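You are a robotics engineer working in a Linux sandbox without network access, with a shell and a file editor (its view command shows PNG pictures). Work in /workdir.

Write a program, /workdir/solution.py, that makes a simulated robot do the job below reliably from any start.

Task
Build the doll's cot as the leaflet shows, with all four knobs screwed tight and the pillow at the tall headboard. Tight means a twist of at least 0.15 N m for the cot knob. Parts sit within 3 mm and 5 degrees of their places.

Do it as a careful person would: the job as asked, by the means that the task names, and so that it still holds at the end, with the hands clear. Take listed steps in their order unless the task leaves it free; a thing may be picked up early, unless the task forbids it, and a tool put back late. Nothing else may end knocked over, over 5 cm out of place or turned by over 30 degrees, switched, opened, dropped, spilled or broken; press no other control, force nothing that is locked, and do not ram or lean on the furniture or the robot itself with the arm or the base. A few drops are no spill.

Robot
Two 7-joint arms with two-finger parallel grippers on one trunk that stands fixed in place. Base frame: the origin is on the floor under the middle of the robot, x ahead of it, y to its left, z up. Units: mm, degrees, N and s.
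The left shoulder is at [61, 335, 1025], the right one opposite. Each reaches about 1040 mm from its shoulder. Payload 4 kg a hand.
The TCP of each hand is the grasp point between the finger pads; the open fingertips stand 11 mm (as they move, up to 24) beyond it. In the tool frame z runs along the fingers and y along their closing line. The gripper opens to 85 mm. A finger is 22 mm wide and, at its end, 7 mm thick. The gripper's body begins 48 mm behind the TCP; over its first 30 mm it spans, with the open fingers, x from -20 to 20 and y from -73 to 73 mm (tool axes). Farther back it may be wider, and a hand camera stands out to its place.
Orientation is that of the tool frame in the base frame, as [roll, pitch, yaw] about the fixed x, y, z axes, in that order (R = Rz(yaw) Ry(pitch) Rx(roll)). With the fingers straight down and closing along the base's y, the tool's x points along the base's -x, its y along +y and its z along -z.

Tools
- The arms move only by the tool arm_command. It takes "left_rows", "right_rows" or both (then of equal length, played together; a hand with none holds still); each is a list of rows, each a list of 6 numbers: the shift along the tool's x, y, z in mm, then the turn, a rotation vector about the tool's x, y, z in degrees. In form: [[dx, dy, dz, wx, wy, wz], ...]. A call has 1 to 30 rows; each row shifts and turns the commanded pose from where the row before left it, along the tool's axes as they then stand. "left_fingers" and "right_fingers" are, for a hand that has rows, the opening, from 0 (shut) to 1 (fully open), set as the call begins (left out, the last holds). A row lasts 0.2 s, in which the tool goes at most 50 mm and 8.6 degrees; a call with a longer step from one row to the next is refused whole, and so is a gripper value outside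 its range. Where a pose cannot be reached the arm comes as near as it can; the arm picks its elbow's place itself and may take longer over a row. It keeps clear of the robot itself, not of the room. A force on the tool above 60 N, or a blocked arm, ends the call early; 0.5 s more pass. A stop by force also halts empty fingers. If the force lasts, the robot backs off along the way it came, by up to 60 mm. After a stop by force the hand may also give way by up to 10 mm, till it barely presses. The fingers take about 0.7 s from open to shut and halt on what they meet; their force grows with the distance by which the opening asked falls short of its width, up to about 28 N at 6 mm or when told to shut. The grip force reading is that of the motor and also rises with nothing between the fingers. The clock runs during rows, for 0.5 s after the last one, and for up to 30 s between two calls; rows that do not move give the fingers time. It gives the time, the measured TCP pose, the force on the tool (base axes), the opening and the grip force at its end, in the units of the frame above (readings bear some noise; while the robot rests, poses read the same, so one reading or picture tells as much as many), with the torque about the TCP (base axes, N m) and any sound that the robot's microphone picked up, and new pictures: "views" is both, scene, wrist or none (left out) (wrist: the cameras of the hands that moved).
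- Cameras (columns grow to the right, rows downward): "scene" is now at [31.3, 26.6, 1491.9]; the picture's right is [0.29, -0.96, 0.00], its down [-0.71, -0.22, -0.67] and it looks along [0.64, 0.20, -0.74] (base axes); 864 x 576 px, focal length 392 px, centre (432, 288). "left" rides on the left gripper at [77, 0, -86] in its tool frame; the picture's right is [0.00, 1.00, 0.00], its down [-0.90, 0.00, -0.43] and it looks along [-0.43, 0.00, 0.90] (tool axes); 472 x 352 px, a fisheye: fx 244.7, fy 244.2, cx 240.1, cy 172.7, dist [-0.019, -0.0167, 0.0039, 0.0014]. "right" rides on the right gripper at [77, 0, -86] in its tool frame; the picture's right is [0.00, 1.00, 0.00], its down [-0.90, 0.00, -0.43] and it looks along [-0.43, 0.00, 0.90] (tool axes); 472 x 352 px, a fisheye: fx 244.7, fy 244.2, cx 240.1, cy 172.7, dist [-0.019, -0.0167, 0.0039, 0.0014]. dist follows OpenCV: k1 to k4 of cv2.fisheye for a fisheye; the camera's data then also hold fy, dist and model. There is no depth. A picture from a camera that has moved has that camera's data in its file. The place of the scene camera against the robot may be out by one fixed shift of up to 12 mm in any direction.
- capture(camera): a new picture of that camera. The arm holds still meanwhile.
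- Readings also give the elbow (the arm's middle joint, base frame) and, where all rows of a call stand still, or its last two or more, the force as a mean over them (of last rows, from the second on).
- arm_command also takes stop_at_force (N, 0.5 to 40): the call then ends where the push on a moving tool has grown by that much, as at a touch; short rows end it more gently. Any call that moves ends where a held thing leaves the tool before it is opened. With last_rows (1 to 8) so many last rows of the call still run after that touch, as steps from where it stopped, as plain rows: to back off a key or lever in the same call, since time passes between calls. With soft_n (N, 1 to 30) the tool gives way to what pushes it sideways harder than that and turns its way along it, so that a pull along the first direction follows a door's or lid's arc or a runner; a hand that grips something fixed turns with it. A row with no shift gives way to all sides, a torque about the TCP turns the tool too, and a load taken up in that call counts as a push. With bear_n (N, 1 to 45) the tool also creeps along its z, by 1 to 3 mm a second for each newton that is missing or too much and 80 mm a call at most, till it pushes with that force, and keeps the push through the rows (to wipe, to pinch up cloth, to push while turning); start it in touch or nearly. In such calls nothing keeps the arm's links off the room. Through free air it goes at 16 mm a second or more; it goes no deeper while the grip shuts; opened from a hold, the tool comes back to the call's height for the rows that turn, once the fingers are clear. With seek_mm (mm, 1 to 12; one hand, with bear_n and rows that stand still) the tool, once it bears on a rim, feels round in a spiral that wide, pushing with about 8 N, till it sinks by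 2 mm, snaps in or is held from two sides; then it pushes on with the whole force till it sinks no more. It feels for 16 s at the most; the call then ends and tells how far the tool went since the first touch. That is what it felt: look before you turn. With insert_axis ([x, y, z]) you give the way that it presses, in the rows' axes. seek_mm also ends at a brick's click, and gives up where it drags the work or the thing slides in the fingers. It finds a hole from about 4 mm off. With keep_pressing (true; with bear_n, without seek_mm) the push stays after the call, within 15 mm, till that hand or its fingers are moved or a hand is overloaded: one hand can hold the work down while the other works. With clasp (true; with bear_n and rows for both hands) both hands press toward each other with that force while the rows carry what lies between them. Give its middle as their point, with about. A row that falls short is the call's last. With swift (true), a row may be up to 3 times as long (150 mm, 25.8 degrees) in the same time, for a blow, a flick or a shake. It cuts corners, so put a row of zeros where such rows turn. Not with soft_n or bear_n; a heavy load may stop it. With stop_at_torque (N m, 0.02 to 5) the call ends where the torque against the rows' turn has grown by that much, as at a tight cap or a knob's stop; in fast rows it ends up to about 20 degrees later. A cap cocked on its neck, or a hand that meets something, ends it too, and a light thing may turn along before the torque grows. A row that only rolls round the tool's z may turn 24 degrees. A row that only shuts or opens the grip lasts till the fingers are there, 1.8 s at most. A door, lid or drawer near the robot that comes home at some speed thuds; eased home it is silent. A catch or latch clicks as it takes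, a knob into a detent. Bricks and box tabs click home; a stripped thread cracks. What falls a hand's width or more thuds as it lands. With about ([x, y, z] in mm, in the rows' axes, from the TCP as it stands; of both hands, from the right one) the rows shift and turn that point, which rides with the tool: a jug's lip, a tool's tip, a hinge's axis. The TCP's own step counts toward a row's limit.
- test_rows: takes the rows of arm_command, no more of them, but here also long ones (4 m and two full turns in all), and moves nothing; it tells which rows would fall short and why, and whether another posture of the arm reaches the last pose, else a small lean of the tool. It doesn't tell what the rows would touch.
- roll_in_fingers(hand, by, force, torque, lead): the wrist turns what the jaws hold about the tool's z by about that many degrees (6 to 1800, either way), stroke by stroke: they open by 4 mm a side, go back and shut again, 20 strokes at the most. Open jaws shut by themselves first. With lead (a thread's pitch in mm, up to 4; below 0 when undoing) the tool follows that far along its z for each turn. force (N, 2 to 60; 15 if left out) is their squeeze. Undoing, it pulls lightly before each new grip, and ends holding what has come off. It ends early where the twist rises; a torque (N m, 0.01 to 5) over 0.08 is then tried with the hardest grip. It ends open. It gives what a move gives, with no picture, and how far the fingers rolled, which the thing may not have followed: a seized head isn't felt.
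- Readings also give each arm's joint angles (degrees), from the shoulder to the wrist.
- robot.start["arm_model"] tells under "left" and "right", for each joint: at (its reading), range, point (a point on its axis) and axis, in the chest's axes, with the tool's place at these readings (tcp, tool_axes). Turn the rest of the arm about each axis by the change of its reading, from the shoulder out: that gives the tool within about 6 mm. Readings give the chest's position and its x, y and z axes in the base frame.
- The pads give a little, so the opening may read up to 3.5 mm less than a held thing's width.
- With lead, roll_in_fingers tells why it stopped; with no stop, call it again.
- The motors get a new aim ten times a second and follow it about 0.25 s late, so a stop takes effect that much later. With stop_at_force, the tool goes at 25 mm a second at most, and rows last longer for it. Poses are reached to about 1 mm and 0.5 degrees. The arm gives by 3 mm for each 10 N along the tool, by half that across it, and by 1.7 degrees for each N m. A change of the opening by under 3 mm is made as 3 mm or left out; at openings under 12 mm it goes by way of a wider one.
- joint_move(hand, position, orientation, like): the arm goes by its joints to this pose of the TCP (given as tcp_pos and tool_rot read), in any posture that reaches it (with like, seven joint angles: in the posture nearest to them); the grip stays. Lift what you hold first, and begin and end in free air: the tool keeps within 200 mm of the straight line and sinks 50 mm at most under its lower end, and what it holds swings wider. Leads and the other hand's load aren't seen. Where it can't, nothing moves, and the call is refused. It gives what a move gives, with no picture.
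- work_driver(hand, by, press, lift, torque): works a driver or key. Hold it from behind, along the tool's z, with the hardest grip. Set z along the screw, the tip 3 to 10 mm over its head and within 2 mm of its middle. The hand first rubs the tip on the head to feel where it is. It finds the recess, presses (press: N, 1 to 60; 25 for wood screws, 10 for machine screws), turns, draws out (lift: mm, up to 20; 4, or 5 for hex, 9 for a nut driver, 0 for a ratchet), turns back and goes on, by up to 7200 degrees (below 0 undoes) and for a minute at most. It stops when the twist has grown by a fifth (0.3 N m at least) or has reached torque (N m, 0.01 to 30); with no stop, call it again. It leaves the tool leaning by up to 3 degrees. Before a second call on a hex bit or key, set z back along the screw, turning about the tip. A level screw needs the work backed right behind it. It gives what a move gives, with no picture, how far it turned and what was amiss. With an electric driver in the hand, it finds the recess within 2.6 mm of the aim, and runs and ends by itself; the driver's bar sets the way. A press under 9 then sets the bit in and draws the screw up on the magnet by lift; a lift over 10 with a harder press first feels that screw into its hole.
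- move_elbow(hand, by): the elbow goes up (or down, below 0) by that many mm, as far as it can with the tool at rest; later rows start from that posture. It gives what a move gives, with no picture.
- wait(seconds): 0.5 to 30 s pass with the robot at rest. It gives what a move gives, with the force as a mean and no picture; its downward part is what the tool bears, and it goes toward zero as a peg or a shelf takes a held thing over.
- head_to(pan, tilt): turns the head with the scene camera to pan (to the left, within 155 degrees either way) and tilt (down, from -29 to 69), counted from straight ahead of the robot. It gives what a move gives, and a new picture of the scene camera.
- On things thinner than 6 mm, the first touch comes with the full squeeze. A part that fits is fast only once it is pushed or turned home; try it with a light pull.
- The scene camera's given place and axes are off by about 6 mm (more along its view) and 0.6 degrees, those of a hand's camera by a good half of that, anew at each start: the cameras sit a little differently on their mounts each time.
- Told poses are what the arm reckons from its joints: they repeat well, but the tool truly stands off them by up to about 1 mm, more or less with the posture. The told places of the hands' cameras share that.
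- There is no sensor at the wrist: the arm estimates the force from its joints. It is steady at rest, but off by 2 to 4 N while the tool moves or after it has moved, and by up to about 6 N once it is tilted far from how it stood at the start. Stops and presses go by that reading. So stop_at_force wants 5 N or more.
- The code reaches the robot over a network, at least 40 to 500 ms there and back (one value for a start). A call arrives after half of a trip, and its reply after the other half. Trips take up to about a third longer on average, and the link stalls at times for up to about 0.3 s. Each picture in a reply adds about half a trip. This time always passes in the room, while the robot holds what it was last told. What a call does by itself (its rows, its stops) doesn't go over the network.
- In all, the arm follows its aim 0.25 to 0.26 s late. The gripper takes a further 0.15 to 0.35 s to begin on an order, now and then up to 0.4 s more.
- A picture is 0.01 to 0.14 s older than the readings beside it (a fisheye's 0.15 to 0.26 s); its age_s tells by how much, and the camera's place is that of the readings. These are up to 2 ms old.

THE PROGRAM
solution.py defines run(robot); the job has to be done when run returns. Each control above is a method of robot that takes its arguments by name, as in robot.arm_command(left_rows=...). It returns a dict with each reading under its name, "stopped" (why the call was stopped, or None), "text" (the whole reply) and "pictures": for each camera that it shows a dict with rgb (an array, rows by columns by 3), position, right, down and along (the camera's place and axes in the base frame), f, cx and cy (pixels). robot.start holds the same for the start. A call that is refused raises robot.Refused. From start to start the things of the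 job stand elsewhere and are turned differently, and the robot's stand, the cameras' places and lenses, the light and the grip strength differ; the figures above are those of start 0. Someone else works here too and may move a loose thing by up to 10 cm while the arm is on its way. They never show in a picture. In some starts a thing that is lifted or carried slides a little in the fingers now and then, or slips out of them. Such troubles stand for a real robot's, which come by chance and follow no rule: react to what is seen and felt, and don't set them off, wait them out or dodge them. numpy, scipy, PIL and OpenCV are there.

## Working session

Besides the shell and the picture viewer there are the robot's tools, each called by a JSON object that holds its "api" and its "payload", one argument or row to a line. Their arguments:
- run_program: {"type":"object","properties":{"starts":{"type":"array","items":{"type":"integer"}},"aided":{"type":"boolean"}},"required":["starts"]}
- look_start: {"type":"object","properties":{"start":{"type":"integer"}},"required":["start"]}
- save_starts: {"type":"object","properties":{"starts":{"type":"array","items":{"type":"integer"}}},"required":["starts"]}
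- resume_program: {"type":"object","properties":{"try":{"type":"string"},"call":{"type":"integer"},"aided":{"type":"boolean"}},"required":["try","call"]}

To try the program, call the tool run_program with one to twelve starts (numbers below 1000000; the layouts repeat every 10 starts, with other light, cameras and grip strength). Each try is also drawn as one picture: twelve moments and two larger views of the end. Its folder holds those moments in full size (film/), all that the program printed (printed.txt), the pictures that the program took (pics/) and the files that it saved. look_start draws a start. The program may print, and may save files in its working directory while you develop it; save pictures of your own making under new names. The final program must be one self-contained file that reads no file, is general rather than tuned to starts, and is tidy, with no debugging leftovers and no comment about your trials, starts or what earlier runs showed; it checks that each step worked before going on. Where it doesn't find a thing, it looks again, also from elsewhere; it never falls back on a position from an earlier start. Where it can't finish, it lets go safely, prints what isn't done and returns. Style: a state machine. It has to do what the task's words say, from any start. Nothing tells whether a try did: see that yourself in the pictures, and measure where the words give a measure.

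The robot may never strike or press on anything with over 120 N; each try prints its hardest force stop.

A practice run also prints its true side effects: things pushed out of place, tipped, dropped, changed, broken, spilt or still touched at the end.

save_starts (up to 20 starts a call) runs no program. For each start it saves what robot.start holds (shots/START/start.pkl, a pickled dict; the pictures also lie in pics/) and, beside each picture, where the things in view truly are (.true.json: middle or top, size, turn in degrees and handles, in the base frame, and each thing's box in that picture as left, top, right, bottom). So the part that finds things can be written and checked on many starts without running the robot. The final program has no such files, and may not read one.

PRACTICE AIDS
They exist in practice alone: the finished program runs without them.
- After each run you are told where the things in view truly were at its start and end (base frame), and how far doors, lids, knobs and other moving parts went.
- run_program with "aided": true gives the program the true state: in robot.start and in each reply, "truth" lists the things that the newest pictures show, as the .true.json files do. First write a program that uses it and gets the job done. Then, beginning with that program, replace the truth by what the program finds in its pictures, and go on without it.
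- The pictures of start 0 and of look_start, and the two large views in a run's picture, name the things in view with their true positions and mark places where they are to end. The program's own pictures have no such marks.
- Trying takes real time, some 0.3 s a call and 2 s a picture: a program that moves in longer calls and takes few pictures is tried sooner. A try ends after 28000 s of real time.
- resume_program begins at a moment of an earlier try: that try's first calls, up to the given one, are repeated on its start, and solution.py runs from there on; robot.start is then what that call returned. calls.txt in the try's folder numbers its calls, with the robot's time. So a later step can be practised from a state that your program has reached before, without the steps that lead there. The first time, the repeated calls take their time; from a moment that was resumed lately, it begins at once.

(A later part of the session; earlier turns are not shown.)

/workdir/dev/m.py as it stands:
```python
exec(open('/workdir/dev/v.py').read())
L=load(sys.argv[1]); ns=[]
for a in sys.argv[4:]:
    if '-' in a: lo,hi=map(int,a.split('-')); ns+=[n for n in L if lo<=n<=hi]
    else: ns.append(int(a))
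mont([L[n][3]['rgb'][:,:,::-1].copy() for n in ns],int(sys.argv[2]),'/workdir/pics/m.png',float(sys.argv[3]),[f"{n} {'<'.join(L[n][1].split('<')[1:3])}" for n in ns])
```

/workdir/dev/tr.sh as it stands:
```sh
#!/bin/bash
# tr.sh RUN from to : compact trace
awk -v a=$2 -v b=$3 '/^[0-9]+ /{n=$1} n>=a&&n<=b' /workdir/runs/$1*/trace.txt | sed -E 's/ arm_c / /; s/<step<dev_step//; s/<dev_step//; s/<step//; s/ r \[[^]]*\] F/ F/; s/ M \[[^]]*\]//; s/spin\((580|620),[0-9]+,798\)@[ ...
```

{"api": "run_program", "payload": {
  "starts": [1,2,3],
  "aided": true
}}

```text
start 1: the program ran to its end; ended at 90 s after 34 calls; force stops 0; side effects: none; picture: runs/012_start1/film.png
truly, at the start (base frame, mm): cot base middle [735.0, 249.0, 764.0], turned -91.0 degrees; cot headboard middle [775.0, 521.0, 748.0], turned -176.0 degrees; cot footboard middle [764.0, -11.0, 748.0], turned 153.0 degrees; cot spindle middle [580.0, 565.0, 798.0], turned -90.0 degrees; cot spindle middle [580.0, 525.0, 798.0], turned -90.0 degrees; cot spindle middle [580.0, 485.0, 798.0], turned -90.0 degrees; cot spindle middle [580.0, 445.0, 798.0], turned -90.0 degrees; cot spindle middle [620.0, 565.0, 798.0], turned -90.0 degrees; cot spindle middle [620.0, 525.0, 798.0], turned -90.0 degrees; cot spindle middle [620.0, 485.0, 798.0], turned -90.0 degrees; cot spindle middle [620.0, 445.0, 798.0], turned -90.0 degrees; cot rail middle [575.0, 248.0, 747.0], turned -91.0 degrees; cot rail middle [616.0, 248.0, 747.0], turned -93.0 degrees; cot pillow middle [601.0, -153.0, 751.0], turned 114.0 degrees; cot knob middle [598.0, -7.0, 754.0], turned -113.0 degrees; cot knob middle [535.0, 69.0, 754.0], turned -106.0 degrees
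truly, at the end (base frame, mm): cot base middle [735.0, 249.0, 764.0], turned -91.0 degrees; cot headboard middle [775.0, 521.0, 748.0], turned -176.0 degrees; cot footboard middle [764.0, -11.0, 748.0], turned 153.0 degrees; cot spindle middle [580.0, 565.0, 798.0], turned -90.0 degrees; cot spindle middle [580.0, 525.0, 798.0], turned -90.0 degrees; cot spindle middle [580.0, 485.0, 798.0], turned -90.0 degrees; cot spindle middle [580.0, 445.0, 798.0], turned -90.0 degrees; cot spindle middle [620.0, 565.0, 798.0], turned -90.0 degrees; cot spindle middle [620.0, 525.0, 798.0], turned -90.0 degrees; cot spindle middle [620.0, 485.0, 798.0], turned -90.0 degrees; cot spindle middle [620.0, 445.0, 798.0], turned -90.0 degrees; cot rail middle [575.0, 247.0, 747.0], turned -91.0 degrees; cot rail middle [616.0, 248.0, 747.0], turned -93.0 degrees; cot pillow middle [601.0, -153.0, 751.0], turned 114.0 degrees; cot knob middle [598.0, -7.0, 754.0], turned -113.0 degrees; cot knob middle [535.0, 69.0, 754.0], turned -106.0 degrees
[0 0.0] == survey
[13 42.9] left [-0.45  0.79 -8.27 -0.13  0.15  0.34] [np.float64(772.1), np.float64(771.8), np.float64(772.0)]
[21 63.1] right [-1.9   1.32  1.31  0.16  0.09  0.09] [np.float64(773.4), np.float64(773.0), np.float64(773.0)]
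[21 63.1] 741.0762558579897 {'rail': [(575.0, 249.0, 89), (617.0, 250.0, 87)], 'knob': [(598.0, -6.0, 0), (644.0, 1.0, 0), (535.0, 71.0, 0), (578.0, -83.0, 0)], 'pillow': [(602.0, -153.0, 24)], 'footboard': [(723.0, 11.0, -117)], 'headboard': [(719.0, 518.0, -85)]} [600.75 506.22 757.08] [736.44 248.59 772.58] 89.01699795591637
[21 63.1] == park_rails
Traceback (most recent call last):
  File "solution.py", line 1165, in run
    dev_run(job)
    ~~~~~~~^^^^^
  File "solution.py", line 1170, in dev_run
    job.run()
    ~~~~~~~^^
  File "solution.py", line 827, in run
    self.step()
    ~~~~~~~~~^^
  File "solution.py", line 1142, in dev_step
    return _step(self)
  File "solution.py", line 823, in step
    self.state = getattr(self, self.state)()
                 ~~~~~~~~~~~~~~~~~~~~~~~~~^^
  File "solution.py", line 909, in park_rails
    held = self.take(arm, RAIL, blocking[0], top_grasps(-5, (0, 180)), 36, 16)
  File "solution.py", line 776, in take
    arm.move(shift(z=30) @ arm.pose, step=20)
    ~~~~~~~~^^^^^^^^^^^^^^^^^^^^^^^^^^^^^^^^^
  File "solution.py", line 538, in move
    raise Trouble(f"the {self.side} hand was stopped: {stopped}")
<run_path>.Trouble: the left hand was stopped: stopped in row 2 (left hand): the held thing left the tool; the commanded pose is now the measured one

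start 2: the program ran to its end; ended at 662 s after 362 calls; force stops 0; side effects: none; picture: runs/012_start2/film.png
truly, at the start (base frame, mm): cot base middle [734.0, 256.0, 764.0], turned -94.0 degrees; cot headboard middle [771.0, 552.0, 748.0], turned -174.0 degrees; cot footboard middle [893.0, -17.0, 748.0], turned -147.0 degrees; cot spindle middle [580.0, 565.0, 798.0], turned -90.0 degrees; cot spindle middle [580.0, 525.0, 798.0], turned -90.0 degrees; cot spindle middle [580.0, 485.0, 798.0], turned -90.0 degrees; cot spindle middle [580.0, 445.0, 798.0], turned -90.0 degrees; cot spindle middle [620.0, 565.0, 798.0], turned -90.0 degrees; cot spindle middle [620.0, 525.0, 798.0], turned -90.0 degrees; cot spindle middle [620.0, 485.0, 798.0], turned -90.0 degrees; cot spindle middle [620.0, 445.0, 798.0], turned -90.0 degrees; cot rail middle [564.0, 210.0, 747.0], turned -98.0 degrees; cot rail middle [620.0, 250.0, 747.0], turned -90.0 degrees; cot pillow middle [650.0, -159.0, 751.0], turned 13.0 degrees; cot knob middle [635.0, -49.0, 754.0], turned -161.0 degrees; cot knob middle [580.0, 0.0, 754.0], turned -7.0 degrees
truly, at the end (base frame, mm): cot base middle [620.0, 265.0, 764.0], turned -89.0 degrees; cot headboard middle [622.0, 143.0, 828.0], turned -89.0 degrees; cot footboard middle [618.0, 387.0, 820.0], turned 91.0 degrees; cot spindle middle [553.0, 335.0, 814.0], turned -89.0 degrees; cot spindle middle [554.0, 240.0, 814.0], turned -89.0 degrees; cot spindle middle [685.0, 338.0, 814.0], turned -89.0 degrees; cot spindle middle [687.0, 242.0, 814.0], turned -89.0 degrees; cot spindle middle [553.0, 288.0, 814.0], turned -89.0 degrees; cot spindle middle [555.0, 192.0, 814.0], turned -89.0 degrees; cot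 spindle middle [686.0, 290.0, 814.0], turned -89.0 degrees; cot spindle middle [687.0, 194.0, 814.0], turned -89.0 degrees; cot rail middle [580.0, 740.0, 747.0], turned -90.0 degrees; cot rail middle [536.0, 739.0, 747.0], turned 90.0 degrees; cot pillow middle [650.0, -159.0, 751.0], turned 13.0 degrees; cot knob middle [635.0, -49.0, 754.0], turned -161.0 degrees; cot knob middle [580.0, 0.0, 754.0], turned -7.0 degrees
), (657.0, 71.0, 0), (581.0, -1.0, 0), (719.0, -5.0, 0)], 'pillow': [(650.0, -157.0, 103)], 'footboard': [(853.0, -41.0, -58)], 'headboard': [(715.0, 546.0, -84)]} [600.15 504.74 756.47] [734.58 255.99 771.97] 85.95866131224857
[21 61.5] == park_rails
[42 103.3] == park_rails
[65 146.6] == park_rails
[65 146.6] == park_knobs
[65 146.6] == footboard
[89 190.8] footboard in hand [-0.29 -0.1   0.    0.    0.    0.07] 0.9134615384615384
[90 195.4] == set_footboard
[96 207.5] footboard slid 1.0 seen [ 0.82 -0.   -0.08] 0.48
[102 217.3] depth 12.1 [ 1.24 -0.23] [-1.1, -1.9, 1.3]
[104 219.8] == press_footboard
[109 228.7] touch [ 0.42  0.49 -1.29] [-1.3, -1.4, 2.6]
[110 231.3] press [ 0.22  0.69 -1.39] [-2.8, -0.6, 3.7]
[111 232.4] == bring_near
[122 254.7] == bring_near
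[127 263.6] touch [-0.27 -0.07 -0.57] [-1.6, -1.8, 2.5]
[128 265.8] press [ 0.13  0.23 -0.57] [-0.6, -1.0, -0.9]
[129 266.7] == headboard
[148 301.7] headboard in hand [0.1  0.24 0.   0.   0.   0.04] 0.8365384615384616
[149 305.8] == set_headboard
[157 320.5] headboard slid 0.3 seen [-1.67 -0.    0.01] 0.53
[164 331.2] depth 11.9 [0.34 0.41] [0.8, -1.1, 0.0]
[166 333.6] == press_headboard
[171 342.7] touch [ 0.01  0.33 -2.15] [-1.3, -0.8, -0.3]
[172 345.7] press [ 0.11  5.33 -2.05] [-0.4, -1.0, 1.1]
[173 347.4] == spindle
[189 377.4] spindle slid 0.4 seen [-0.01  0.16  0.  ] 1.0
[195 387.0] depth 9.0 [-0.02  0.16] [-0.4, -1.1, 2.2]
[197 389.4] == spindle
[210 412.9] spindle slid 0.2 seen [-0.64  0.12 -0.  ] 1.0
[216 422.8] depth 9.0 [-0.09 -0.11] [-0.6, -1.3, -0.3]
[218 425.2] == spindle
[233 450.9] spindle slid 0.2 seen [0.33 0.06 0.  ] 1.0
[239 460.4] depth 8.9 [0.35 0.13] [-0.8, -0.8, 1.1]
[241 463.1] == spindle
[255 487.2] spindle slid 0.4 seen [-0.15  0.16  0.  ] 1.0
[261 497.0] depth 8.9 [0.4  0.64] [-1.7, -1.9, 0.2]
[263 499.5] == spindle
[276 522.7] spindle slid 0.4 seen [0.94 0.11 0.  ] 1.0
[282 532.0] depth 8.9 [-0.08  0.3 ] [-0.6, -0.8, 0.3]
[284 534.5] == spindle
[299 560.2] spindle slid 0.3 seen [0.89 0.29 0.  ] 1.0
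[305 569.7] depth 9.0 [ 0.31 -0.08] [-1.1, -0.9, 0.1]
[307 572.1] == spindle
[320 595.7] spindle slid 0.3 seen [ 0.1   0.25 -0.  ] 1.0
[326 603.9] depth -0.4 [-0.24 -0.24] [-1.2, -1.3, 0.3]
[332 614.4] spindle slid 0.3 seen [-0.14  0.1   0.  ] 1.0
[338 623.8] depth 8.7 [ 0.39 -0.38] [0.7, -2.4, 1.7]
[340 626.3] == spindle
[354 650.2] spindle slid 0.6 seen [3.51 0.31 0.  ] 1.0
[360 659.7] depth 9.0 [ 0.71 -0.65] [-0.4, -1.8, 0.6]
[362 662.2] == spindle
[362 662.2] == rail

start 3: the program ran to its end; ended at 639 s after 351 calls; force stops 0; side effects: cot spindle is still touched; picture: runs/012_start3/film.png
truly, at the start (base frame, mm): cot base middle [780.0, 240.0, 764.0], turned 2.0 degrees; cot headboard middle [816.0, 544.0, 748.0], turned -172.0 degrees; cot footboard middle [803.0, 4.0, 748.0], turned -152.0 degrees; cot spindle middle [580.0, 565.0, 798.0], turned -90.0 degrees; cot spindle middle [580.0, 525.0, 798.0], turned -90.0 degrees; cot spindle middle [580.0, 485.0, 798.0], turned -90.0 degrees; cot spindle middle [580.0, 445.0, 798.0], turned -90.0 degrees; cot spindle middle [620.0, 565.0, 798.0], turned -90.0 degrees; cot spindle middle [620.0, 525.0, 798.0], turned -90.0 degrees; cot spindle middle [620.0, 485.0, 798.0], turned -90.0 degrees; cot spindle middle [620.0, 445.0, 798.0], turned -90.0 degrees; cot rail middle [545.0, 230.0, 747.0], turned -82.0 degrees; cot rail middle [609.0, 260.0, 747.0], turned -87.0 degrees; cot pillow middle [588.0, -109.0, 751.0], turned -98.0 degrees; cot knob middle [686.0, 117.0, 754.0], turned 94.0 degrees; cot knob middle [569.0, 38.0, 754.0], turned 47.0 degrees
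truly, at the end (base frame, mm): cot base middle [621.0, 264.0, 764.0], turned -88.0 degrees; cot headboard middle [626.0, 142.0, 828.0], turned -88.0 degrees; cot footboard middle [617.0, 386.0, 820.0], turned 92.0 degrees; cot spindle middle [580.0, 565.0, 798.0], turned -90.0 degrees; cot spindle middle [556.0, 238.0, 814.0], turned -88.0 degrees; cot spindle middle [685.0, 338.0, 814.0], turned -88.0 degrees; cot spindle middle [689.0, 242.0, 814.0], turned -88.0 degrees; cot spindle middle [620.0, 286.0, 1019.0], turned -166.0 degrees; cot spindle middle [558.0, 190.0, 814.0], turned -88.0 degrees; cot spindle middle [687.0, 290.0, 814.0], turned -88.0 degrees; cot spindle middle [690.0, 195.0, 814.0], turned -88.0 degrees; cot rail middle [582.0, 740.0, 747.0], turned 90.0 degrees; cot rail middle [537.0, 741.0, 747.0], turned 90.0 degrees; cot pillow middle [588.0, -109.0, 751.0], turned -98.0 degrees; cot knob middle [557.0, -10.0, 754.0], turned 65.0 degrees; cot knob middle [569.0, 38.0, 754.0], turned 47.0 degrees
0.3]
[114 233.2] press [2.77 0.58 0.08] [1.1, -0.2, -0.2]
[115 234.1] == bring_near
[127 264.0] == bring_near
[132 272.5] touch [-0.09 -0.54 -0.22] [0.2, -0.6, 0.4]
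[133 274.9] press [ 0.71 -0.24 -0.22] [0.3, 0.2, 1.1]
[134 275.7] == headboard
[150 307.2] headboard in hand [-0.89  0.18  0.    0.    0.   -0.15] 0.9142857142857143
[151 310.7] == set_headboard
[158 323.1] headboard slid 2.2 seen [-0.1 -0.   0.2] 0.49
[165 333.2] depth 12.0 [0.43 0.44] [-0.4, -0.5, 2.3]
[167 335.5] == press_headboard
[172 343.9] touch [ 0.02  0.69 -2.2 ] [-0.9, 0.7, 3.0]
[173 346.9] press [ 0.32  4.09 -2.1 ] [-0.9, -0.2, 4.3]
[174 347.7] == spindle
[194 379.8] spindle slid 0.7 seen [-0.47  0.51  0.  ] 1.0
[200 388.9] depth 9.3 [ 0.39 -0.29] [-0.7, 0.2, 0.3]
[202 390.9] == spindle
[216 413.9] spindle slid 0.4 seen [0.16 0.35 0.  ] 1.0
[222 423.2] depth 9.1 [ 0.25 -0.09] [0.9, -0.5, 0.7]
[224 425.6] == spindle
[237 447.4] spindle slid 0.4 seen [ 0.26  0.48 -0.  ] 1.0
[243 456.4] depth 9.3 [0.5  0.19] [0.1, 0.1, 0.7]
[245 458.6] == spindle
[257 479.1] spindle slid 0.2 seen [0.1  0.44 0.  ] 1.0
[263 488.1] depth 9.1 [-0.26 -0.08] [0.6, -0.5, 0.2]
[265 490.4] == spindle
[278 512.4] spindle slid 0.2 seen [1.34 0.51 0.  ] 1.0
[284 521.3] depth 9.0 [0.39 0.35] [0.5, 0.5, 0.1]
[286 523.5] == spindle
[301 547.6] spindle slid 0.4 seen [1.5  0.49 0.  ] 1.0
[307 556.5] depth 9.1 [ 0.11 -0.08] [0.3, -0.2, 0.8]
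[309 558.8] == spindle
[328 589.9] spindle slid 1.0 seen [0. 0. 0.] 0.0
[334 599.6] depth 0.4 [ 0.41 -0.86] [1.4, 0.5, -0.4]
Traceback (most recent call last):
  File "solution.py", line 1165, in run
    dev_run(job)
    ~~~~~~~^^^^^
  File "solution.py", line 1170, in dev_run
    job.run()
    ~~~~~~~^^
  File "solution.py", line 827, in run
    self.step()
    ~~~~~~~~~^^
  File "solution.py", line 1142, in dev_step
    return _step(self)
  File "solution.py", line 823, in step
    self.state = getattr(self, self.state)()
                 ~~~~~~~~~~~~~~~~~~~~~~~~~^^
  File "solution.py", line 1089, in spindle
    self.plug(arm, COLLAR, held, shift(*todo[0], 0), PIN, (-14, 0), (0, 1))
    ~~~~~~~~~^^^^^^^^^^^^^^^^^^^^^^^^^^^^^^^^^^^^^^^^^^^^^^^^^^^^^^^^^^^^^^
  File "solution.py", line 995, in plug
    self.hover(arm, shift(z=20) @ beside @ inv(held), hang=110)
    ~~~~~~~~~~^^^^^^^^^^^^^^^^^^^^^^^^^^^^^^^^^^^^^^^^^^^^^^^^^
  File "solution.py", line 715, in hover
    raise Trouble("the cot does not stay where it was seen")
<run_path>.Trouble: the cot does not stay where it was seen
```

```bash
cd /workdir && ./dev/tr.sh 012_start3 309 351 230 | sed -E 's/rail\(.*//; s/base\([^ ]* head[^ ]* foot[^ ]*//' | cut -c1-240; python dev/m.py 012_start3 3 1.3 300-345
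```

```text
309 558.8 l move<spindle  p [555.8, 235.9, 903.9] F [0.5, -1.2, 0.0] op 25.5 0.1 j [21, 34, 16, 88, -10, 60, -94]  
  ## == spindle
310 561.8 l move<travel<spindle  p [621.8, 562.7, 882.6] F [0.3, -0.2, -0.4] op 25.5 0.1 j [-15, 49, 17, 63, -13, 70, -59]  
311 562.7 l view<spindle {'views': 'wrist'} p [622.2, 562.5, 882.0] F [-0.1, -0.4, -0.6] op 25.5 0.1 j [-15, 49, 17, 63, -13, 70, -59]  
     truth  spin(556,238,814)@-88.0/0 spin(685,338,814)@-88.0/0 spin(689,242,814)@-88.0/0 spin(558,190,814)@-88.0/0 spin(687,290,814)@-88.0/0 spin(690,195
     fit rack s=0.77 at [600.13 500.28 756.42] yaw 89.89 d [-2.73  0.05  0.    0.    0.   -0.06]
312 563.8 l move<settle<spindle  p [619.7, 559.7, 878.5] F [0.8, 0.3, -0.3] op 25.5 0.1 j [-15, 48, 17, 65, -14, 68, -59]  
313 564.8 l move<settle<spindle  p [620.5, 561.0, 879.0] F [0.5, 0.2, -0.4] op 25.5 0.0 j [-15, 49, 17, 64, -14, 70, -59]  
314 565.9 l move<settle<spindle  p [620.3, 559.9, 877.7] F [-0.1, 0.0, 0.2] op 25.5 0.1 j [-15, 49, 17, 64, -14, 69, -59]  
315 566.9 l move<settle<spindle  p [620.4, 559.9, 878.8] F [0.4, -0.5, -0.2] op 25.5 0.1 j [-15, 48, 17, 64, -14, 69, -59]  
316 569.7 l slide<feel<spindle {'stop_at_force': 9} p [620.2, 559.9, 838.0] F [0.5, -0.2, -0.5] op 25.5 0.2 j [-15, 51, 16, 67, -14, 63, -58]  
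317 570.8 l move<settle<spindle  p [620.5, 559.7, 838.2] F [0.6, -0.4, -0.4] op 25.5 0.0 j [-14, 51, 17, 67, -14, 64, -59]  
318 571.8 l move<settle<spindle  p [620.3, 561.0, 838.3] F [1.0, -0.2, -0.6] op 25.5 0.1 j [-14, 51, 17, 67, -14, 64, -58]  
319 572.8 l move<settle<spindle  p [620.4, 560.0, 838.1] F [1.2, -0.3, -1.0] op 25.5 0.1 j [-15, 51, 16, 67, -14, 64, -58]  
320 574.1 l grip<spindle {'fingers': 0.0} p [620.4, 560.0, 838.0] F [1.3, -0.3, -1.0] op 11.8 24.5 j [-15, 51, 16, 67, -14, 64, -58]  
321 575.1 l move<spindle  p [620.0, 559.6, 863.4] F [0.7, 0.1, -0.2] op 11.8 24.9 j [-15, 50, 17, 65, -14, 67, -59]  
322 579.1 l move<travel<hover<plug<spindle  p [555.2, 270.9, 883.8] F [-0.2, 0.3, 0.1] op 11.8 24.8 j [16, 35, 15, 90, -11, 56, -90]  
323 580.0 l view<hover<plug<spindle {'views': 'wrist'} p [554.9, 270.9, 883.9] F [-0.2, 0.1, -0.7] op 11.8 24.7 j [16, 35, 15, 90, -11, 56, -90]  
     truth  spin(556,238,814)@-88.0/0 spin(685,338,814)@-88.0/0 spin(689,242,814)@-88.0/0 spin(555,276,844)@-88.0/0 spin(558,190,814)@-88.0/0 spin(687,290
     fit base s=0.51 at [621.02 263.26 771.92] yaw 91.96 d [ 0.09  0.05  0.    0.    0.   -0.02]
324 581.1 l move<settle<plug<spindle  p [554.8, 270.9, 880.3] F [0.6, 0.4, 0.0] op 11.8 24.8 j [16, 35, 15, 90, -11, 56, -90]  
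325 584.3 l slide<feel<plug<spindle {'stop_at_force': 7} p [554.7, 271.0, 863.5] F [0.6, -0.5, 0.9] op 11.8 24.9 j [16, 37, 15, 92, -11, 53, -89] stopped in row 13 (left hand): the force on the tool changed by as much as was asked
326 585.1 l view<plug<spindle {'views': 'wrist'} p [554.8, 271.0, 863.5] F [0.8, -0.5, 0.6] op 11.8 25.2 j [16, 37, 15, 92, -11, 53, -89]  
     truth  spin(556,238,814)@-88.0/0 spin(685,338,814)@-88.0/0 spin(689,242,814)@-88.0/0 spin(555,276,823)@-88.0/0 spin(558,190,814)@-88.0/0 spin(687,290
     fit base s=0.46 at [621.08 263.01 771.92] yaw 92.05 d [-0.25 -0.05  0.    0.    0.    0.09]
327 589.0 l move<travel<look<find<check_cot<plug<spindle  p [614.6, 263.6, 1058.6] F [0.9, -0.1, -0.5] op 11.8 25.0 j [5, 35, -4, 55, 2, 90, -8]  
328 589.9 l view<look<find<check_cot<plug<spindle {'views': 'wrist'} p [614.4, 263.5, 1058.7] F [0.8, -0.2, -0.4] op 11.8 24.9 j [5, 35, -4, 55, 2, 90, -8]  
     truth  spin(556,238,814)@-88.0/0 spin(685,338,814)@-88.0/0 spin(689,242,814)@-88.0/0 spin(619,264,1019)@-180.0/1 spin(558,190,814)@-88.0/0 spin(687,2
     fit base s=0.60 at [620.78 292.14 771.92] yaw 92.02 d [2.88 0.24 0.   0.   0.   2.02]
     fit base s=0.34 at [625.4  148.99 771.92] yaw 91.73 d [ 1.73 -2.38  0.    0.    0.    1.73]
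     fit spindle s=0.00 at [ 0.53  0.   82.58] yaw 0.02 d [0. 0. 0. 0. 0. 0.]
  ## spindle slid 1.0 seen [0. 0. 0.] 0.0
329 593.3 l move<plug<spindle  p [553.7, 313.4, 866.9] F [0.6, 0.3, 0.5] op 11.8 24.3 j [12, 36, 17, 92, -13, 54, -83]  
330 594.3 l move<settle<plug<spindle  p [553.6, 313.6, 866.6] F [0.4, 0.9, 0.3] op 11.8 25.0 j [12, 36, 17, 93, -13, 53, -83]  
331 595.3 l move<settle<plug<spindle  p [553.6, 313.7, 866.4] F [0.0, 1.1, 0.6] op 11.8 24.9 j [13, 36, 17, 93, -13, 53, -83]  
332 596.4 l move<settle<plug<spindle  p [554.8, 313.9, 866.1] F [0.3, 0.7, -0.1] op 11.8 24.8 j [12, 36, 17, 92, -13, 54, -83]  
333 597.4 l move<settle<plug<spindle  p [553.9, 312.6, 866.5] F [1.0, 1.1, -0.5] op 11.8 24.9 j [13, 36, 17, 93, -13, 53, -83]  
334 599.6 l slide<feel<plug<spindle {'stop_at_force': 9} p [554.4, 312.7, 863.1] F [1.4, 0.5, -0.4] op 11.8 25.2 j [13, 36, 17, 93, -13, 53, -83] stopped in row 8 (left hand): the force on the tool changed by as much as was asked;
  ## depth 0.4 [ 0.41 -0.86] [1.4, 0.5, -0.4]
335 600.5 l move<plug<spindle  p [553.9, 312.7, 877.6] F [1.4, -0.1, -0.3] op 11.8 24.8 j [13, 35, 18, 92, -12, 55, -83]  
336 603.3 l move<travel<hover<plug<spindle  p [554.4, 300.1, 883.1] F [0.7, 0.1, -0.6] op 11.8 24.5 j [14, 35, 18, 91, -12, 56, -85]  
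337 604.1 l view<hover<plug<spindle {'views': 'wrist'} p [554.3, 300.1, 882.9] F [0.7, 0.2, -0.5] op 11.8 25.3 j [14, 35, 18, 91, -12, 56, -85]  
     truth  spin(556,238,814)@-88.0/0 spin(685,338,814)@-88.0/0 spin(689,242,814)@-88.0/0 spin(554,305,843)@-88.0/0 spin(558,190,814)@-88.0/0 spin(687,290
     fit base s=0.42 at [619.96 292.11 771.92] yaw 91.95 d [-0.    0.83  0.    0.    0.   -0.07]
338 608.1 l move<travel<look<find<check_cot<hover<plug  p [615.6, 292.6, 1058.6] F [0.4, -1.1, 0.4] op 11.8 24.8 j [3, 35, -2, 55, 1, 90, -5]  
339 608.9 l view<look<find<check_cot<hover<plug<spindle {'views': 'wrist'} p [615.5, 292.6, 1058.9] F [0.5, -1.1, 0.4] op 11.8 24.3 j [3, 35, -2, 55, 1, 90, -5]  
     truth  spin(556,238,814)@-88.0/0 spin(685,338,814)@-88.0/0 spin(689,242,814)@-88.0/0 spin(620,294,1019)@-180.0/1 spin(558,190,814)@-88.0/0 spin(687,2
     fit base s=0.66 at [620.89 283.84 771.92] yaw 91.96 d [-4.3  -0.11  0.    0.    0.    1.96]
340 613.3 l move<travel<hover<plug<spindle  p [554.9, 290.8, 883.0] F [-0.5, -0.5, -0.2] op 11.5 24.8 j [14, 35, 16, 91, -12, 56, -86]  
341 614.1 l view<hover<plug<spindle {'views': 'wrist'} p [554.6, 290.4, 883.5] F [-0.2, -0.3, 0.0] op 11.5 24.8 j [14, 35, 16, 91, -12, 56, -86]  
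     truth  spin(556,238,814)@-88.0/0 spin(685,338,814)@-88.0/0 spin(689,242,814)@-88.0/0 spin(555,295,844)@-74.0/0 spin(558,190,814)@-88.0/0 spin(687,290
     fit base s=0.52 at [620.68 274.55 771.92] yaw 92.02 d [-9.28  0.53  0.    0.    0.    0.06]
342 618.1 l move<travel<look<find<check_cot<hover<plug  p [615.1, 284.2, 1058.5] F [0.5, 0.2, -0.9] op 11.5 24.7 j [3, 35, -3, 55, 2, 90, -6]  
343 618.9 l view<look<find<check_cot<hover<plug<spindle {'views': 'wrist'} p [614.9, 284.2, 1058.5] F [0.5, 0.3, -1.0] op 11.5 24.9 j [3, 35, -3, 55, 2, 90, -6]  
     truth  spin(556,238,814)@-88.0/0 spin(685,338,814)@-88.0/0 spin(689,242,814)@-88.0/0 spin(619,285,1019)@-166.0/0 spin(558,190,814)@-88.0/0 spin(687,2
     fit base s=0.67 at [621.13 285.67 771.92] yaw 91.94 d [-2.17 -0.23  0.    0.    0.    1.94]
344 623.3 l move<travel<hover<plug<spindle  p [555.3, 293.7, 883.5] F [0.5, 0.0, 0.9] op 11.5 24.3 j [13, 35, 14, 91, -10, 56, -87]  
345 624.1 l view<hover<plug<spindle {'views': 'wrist'} p [555.0, 293.3, 883.8] F [0.7, 0.1, 0.3] op 11.5 25.4 j [13, 34, 14, 91, -10, 56, -88]  
     truth  spin(556,238,814)@-88.0/0 spin(685,338,814)@-88.0/0 spin(689,242,814)@-88.0/0 spin(555,298,844)@-74.0/0 spin(558,190,814)@-88.0/0 spin(687,290
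     fit base s=0.47 at [620.15 285.63 771.92] yaw 91.95 d [-0.    0.97  0.    0.    0.    0.01]
346 628.1 l move<travel<look<find<check_cot<hover<plug  p [615.4, 286.0, 1058.0] F [0.7, -0.8, -0.9] op 11.5 24.5 j [2, 35, -5, 55, 3, 90, -6]  
347 628.9 l view<look<find<check_cot<hover<plug<spindle {'views': 'wrist'} p [615.3, 285.8, 1058.2] F [0.7, -0.8, -0.9] op 11.5 25.2 j [2, 35, -5, 55, 3, 90, -6]  
     truth  spin(556,238,814)@-88.0/0 spin(685,338,814)@-88.0/0 spin(689,242,814)@-88.0/0 spin(620,287,1019)@-165.0/0 spin(558,190,814)@-88.0/0 spin(687,2
     fit base s=0.64 at [620.8  285.43 771.92] yaw 91.90 d [-2.24  0.32  0.    0.    0.    1.9 ]
348 633.4 l move<travel<hover<plug<spindle  p [554.6, 293.7, 883.7] F [0.2, -0.1, 0.6] op 11.5 24.9 j [12, 34, 14, 91, -9, 56, -88]  
349 634.2 l view<hover<plug<spindle {'views': 'wrist'} p [554.2, 293.6, 883.9] F [0.2, 0.1, 0.3] op 11.5 24.8 j [13, 34, 14, 91, -9, 56, -88]  
     truth  spin(556,238,814)@-88.0/0 spin(685,338,814)@-88.0/0 spin(689,242,814)@-88.0/0 spin(554,299,845)@-74.0/0 spin(558,190,814)@-88.0/0 spin(687,290
     fit base s=0.46 at [619.99 285.4  771.92] yaw 91.98 d [0.   0.81 0.   0.   0.   0.08]
350 638.1 l move<travel<look<find<check_cot<hover<plug  p [615.4, 285.3, 1058.2] F [-0.1, 0.2, -0.3] op 11.5 24.7 j [1, 36, -8, 55, 4, 90, -7]  
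351 639.0 l view<look<find<check_cot<hover<plug<spindle {'views': 'wrist'} p [615.4, 285.3, 1058.4] F [0.0, 0.2, -0.3] op 11.5 25.1 j [1, 36, -8, 55, 4, 90, -7]  
     truth  spin(556,238,814)@-88.0/0 spin(685,338,814)@-88.0/0 spin(689,242,814)@-88.0/0 spin(620,286,1019)@-166.0/0 spin(558,190,814)@-88.0/0 spin(687,2
     fit base s=0.64 at [620.87 285.75 771.92] yaw 91.95 d [-1.68 -0.06  0.    0.    0.    1.95]
```

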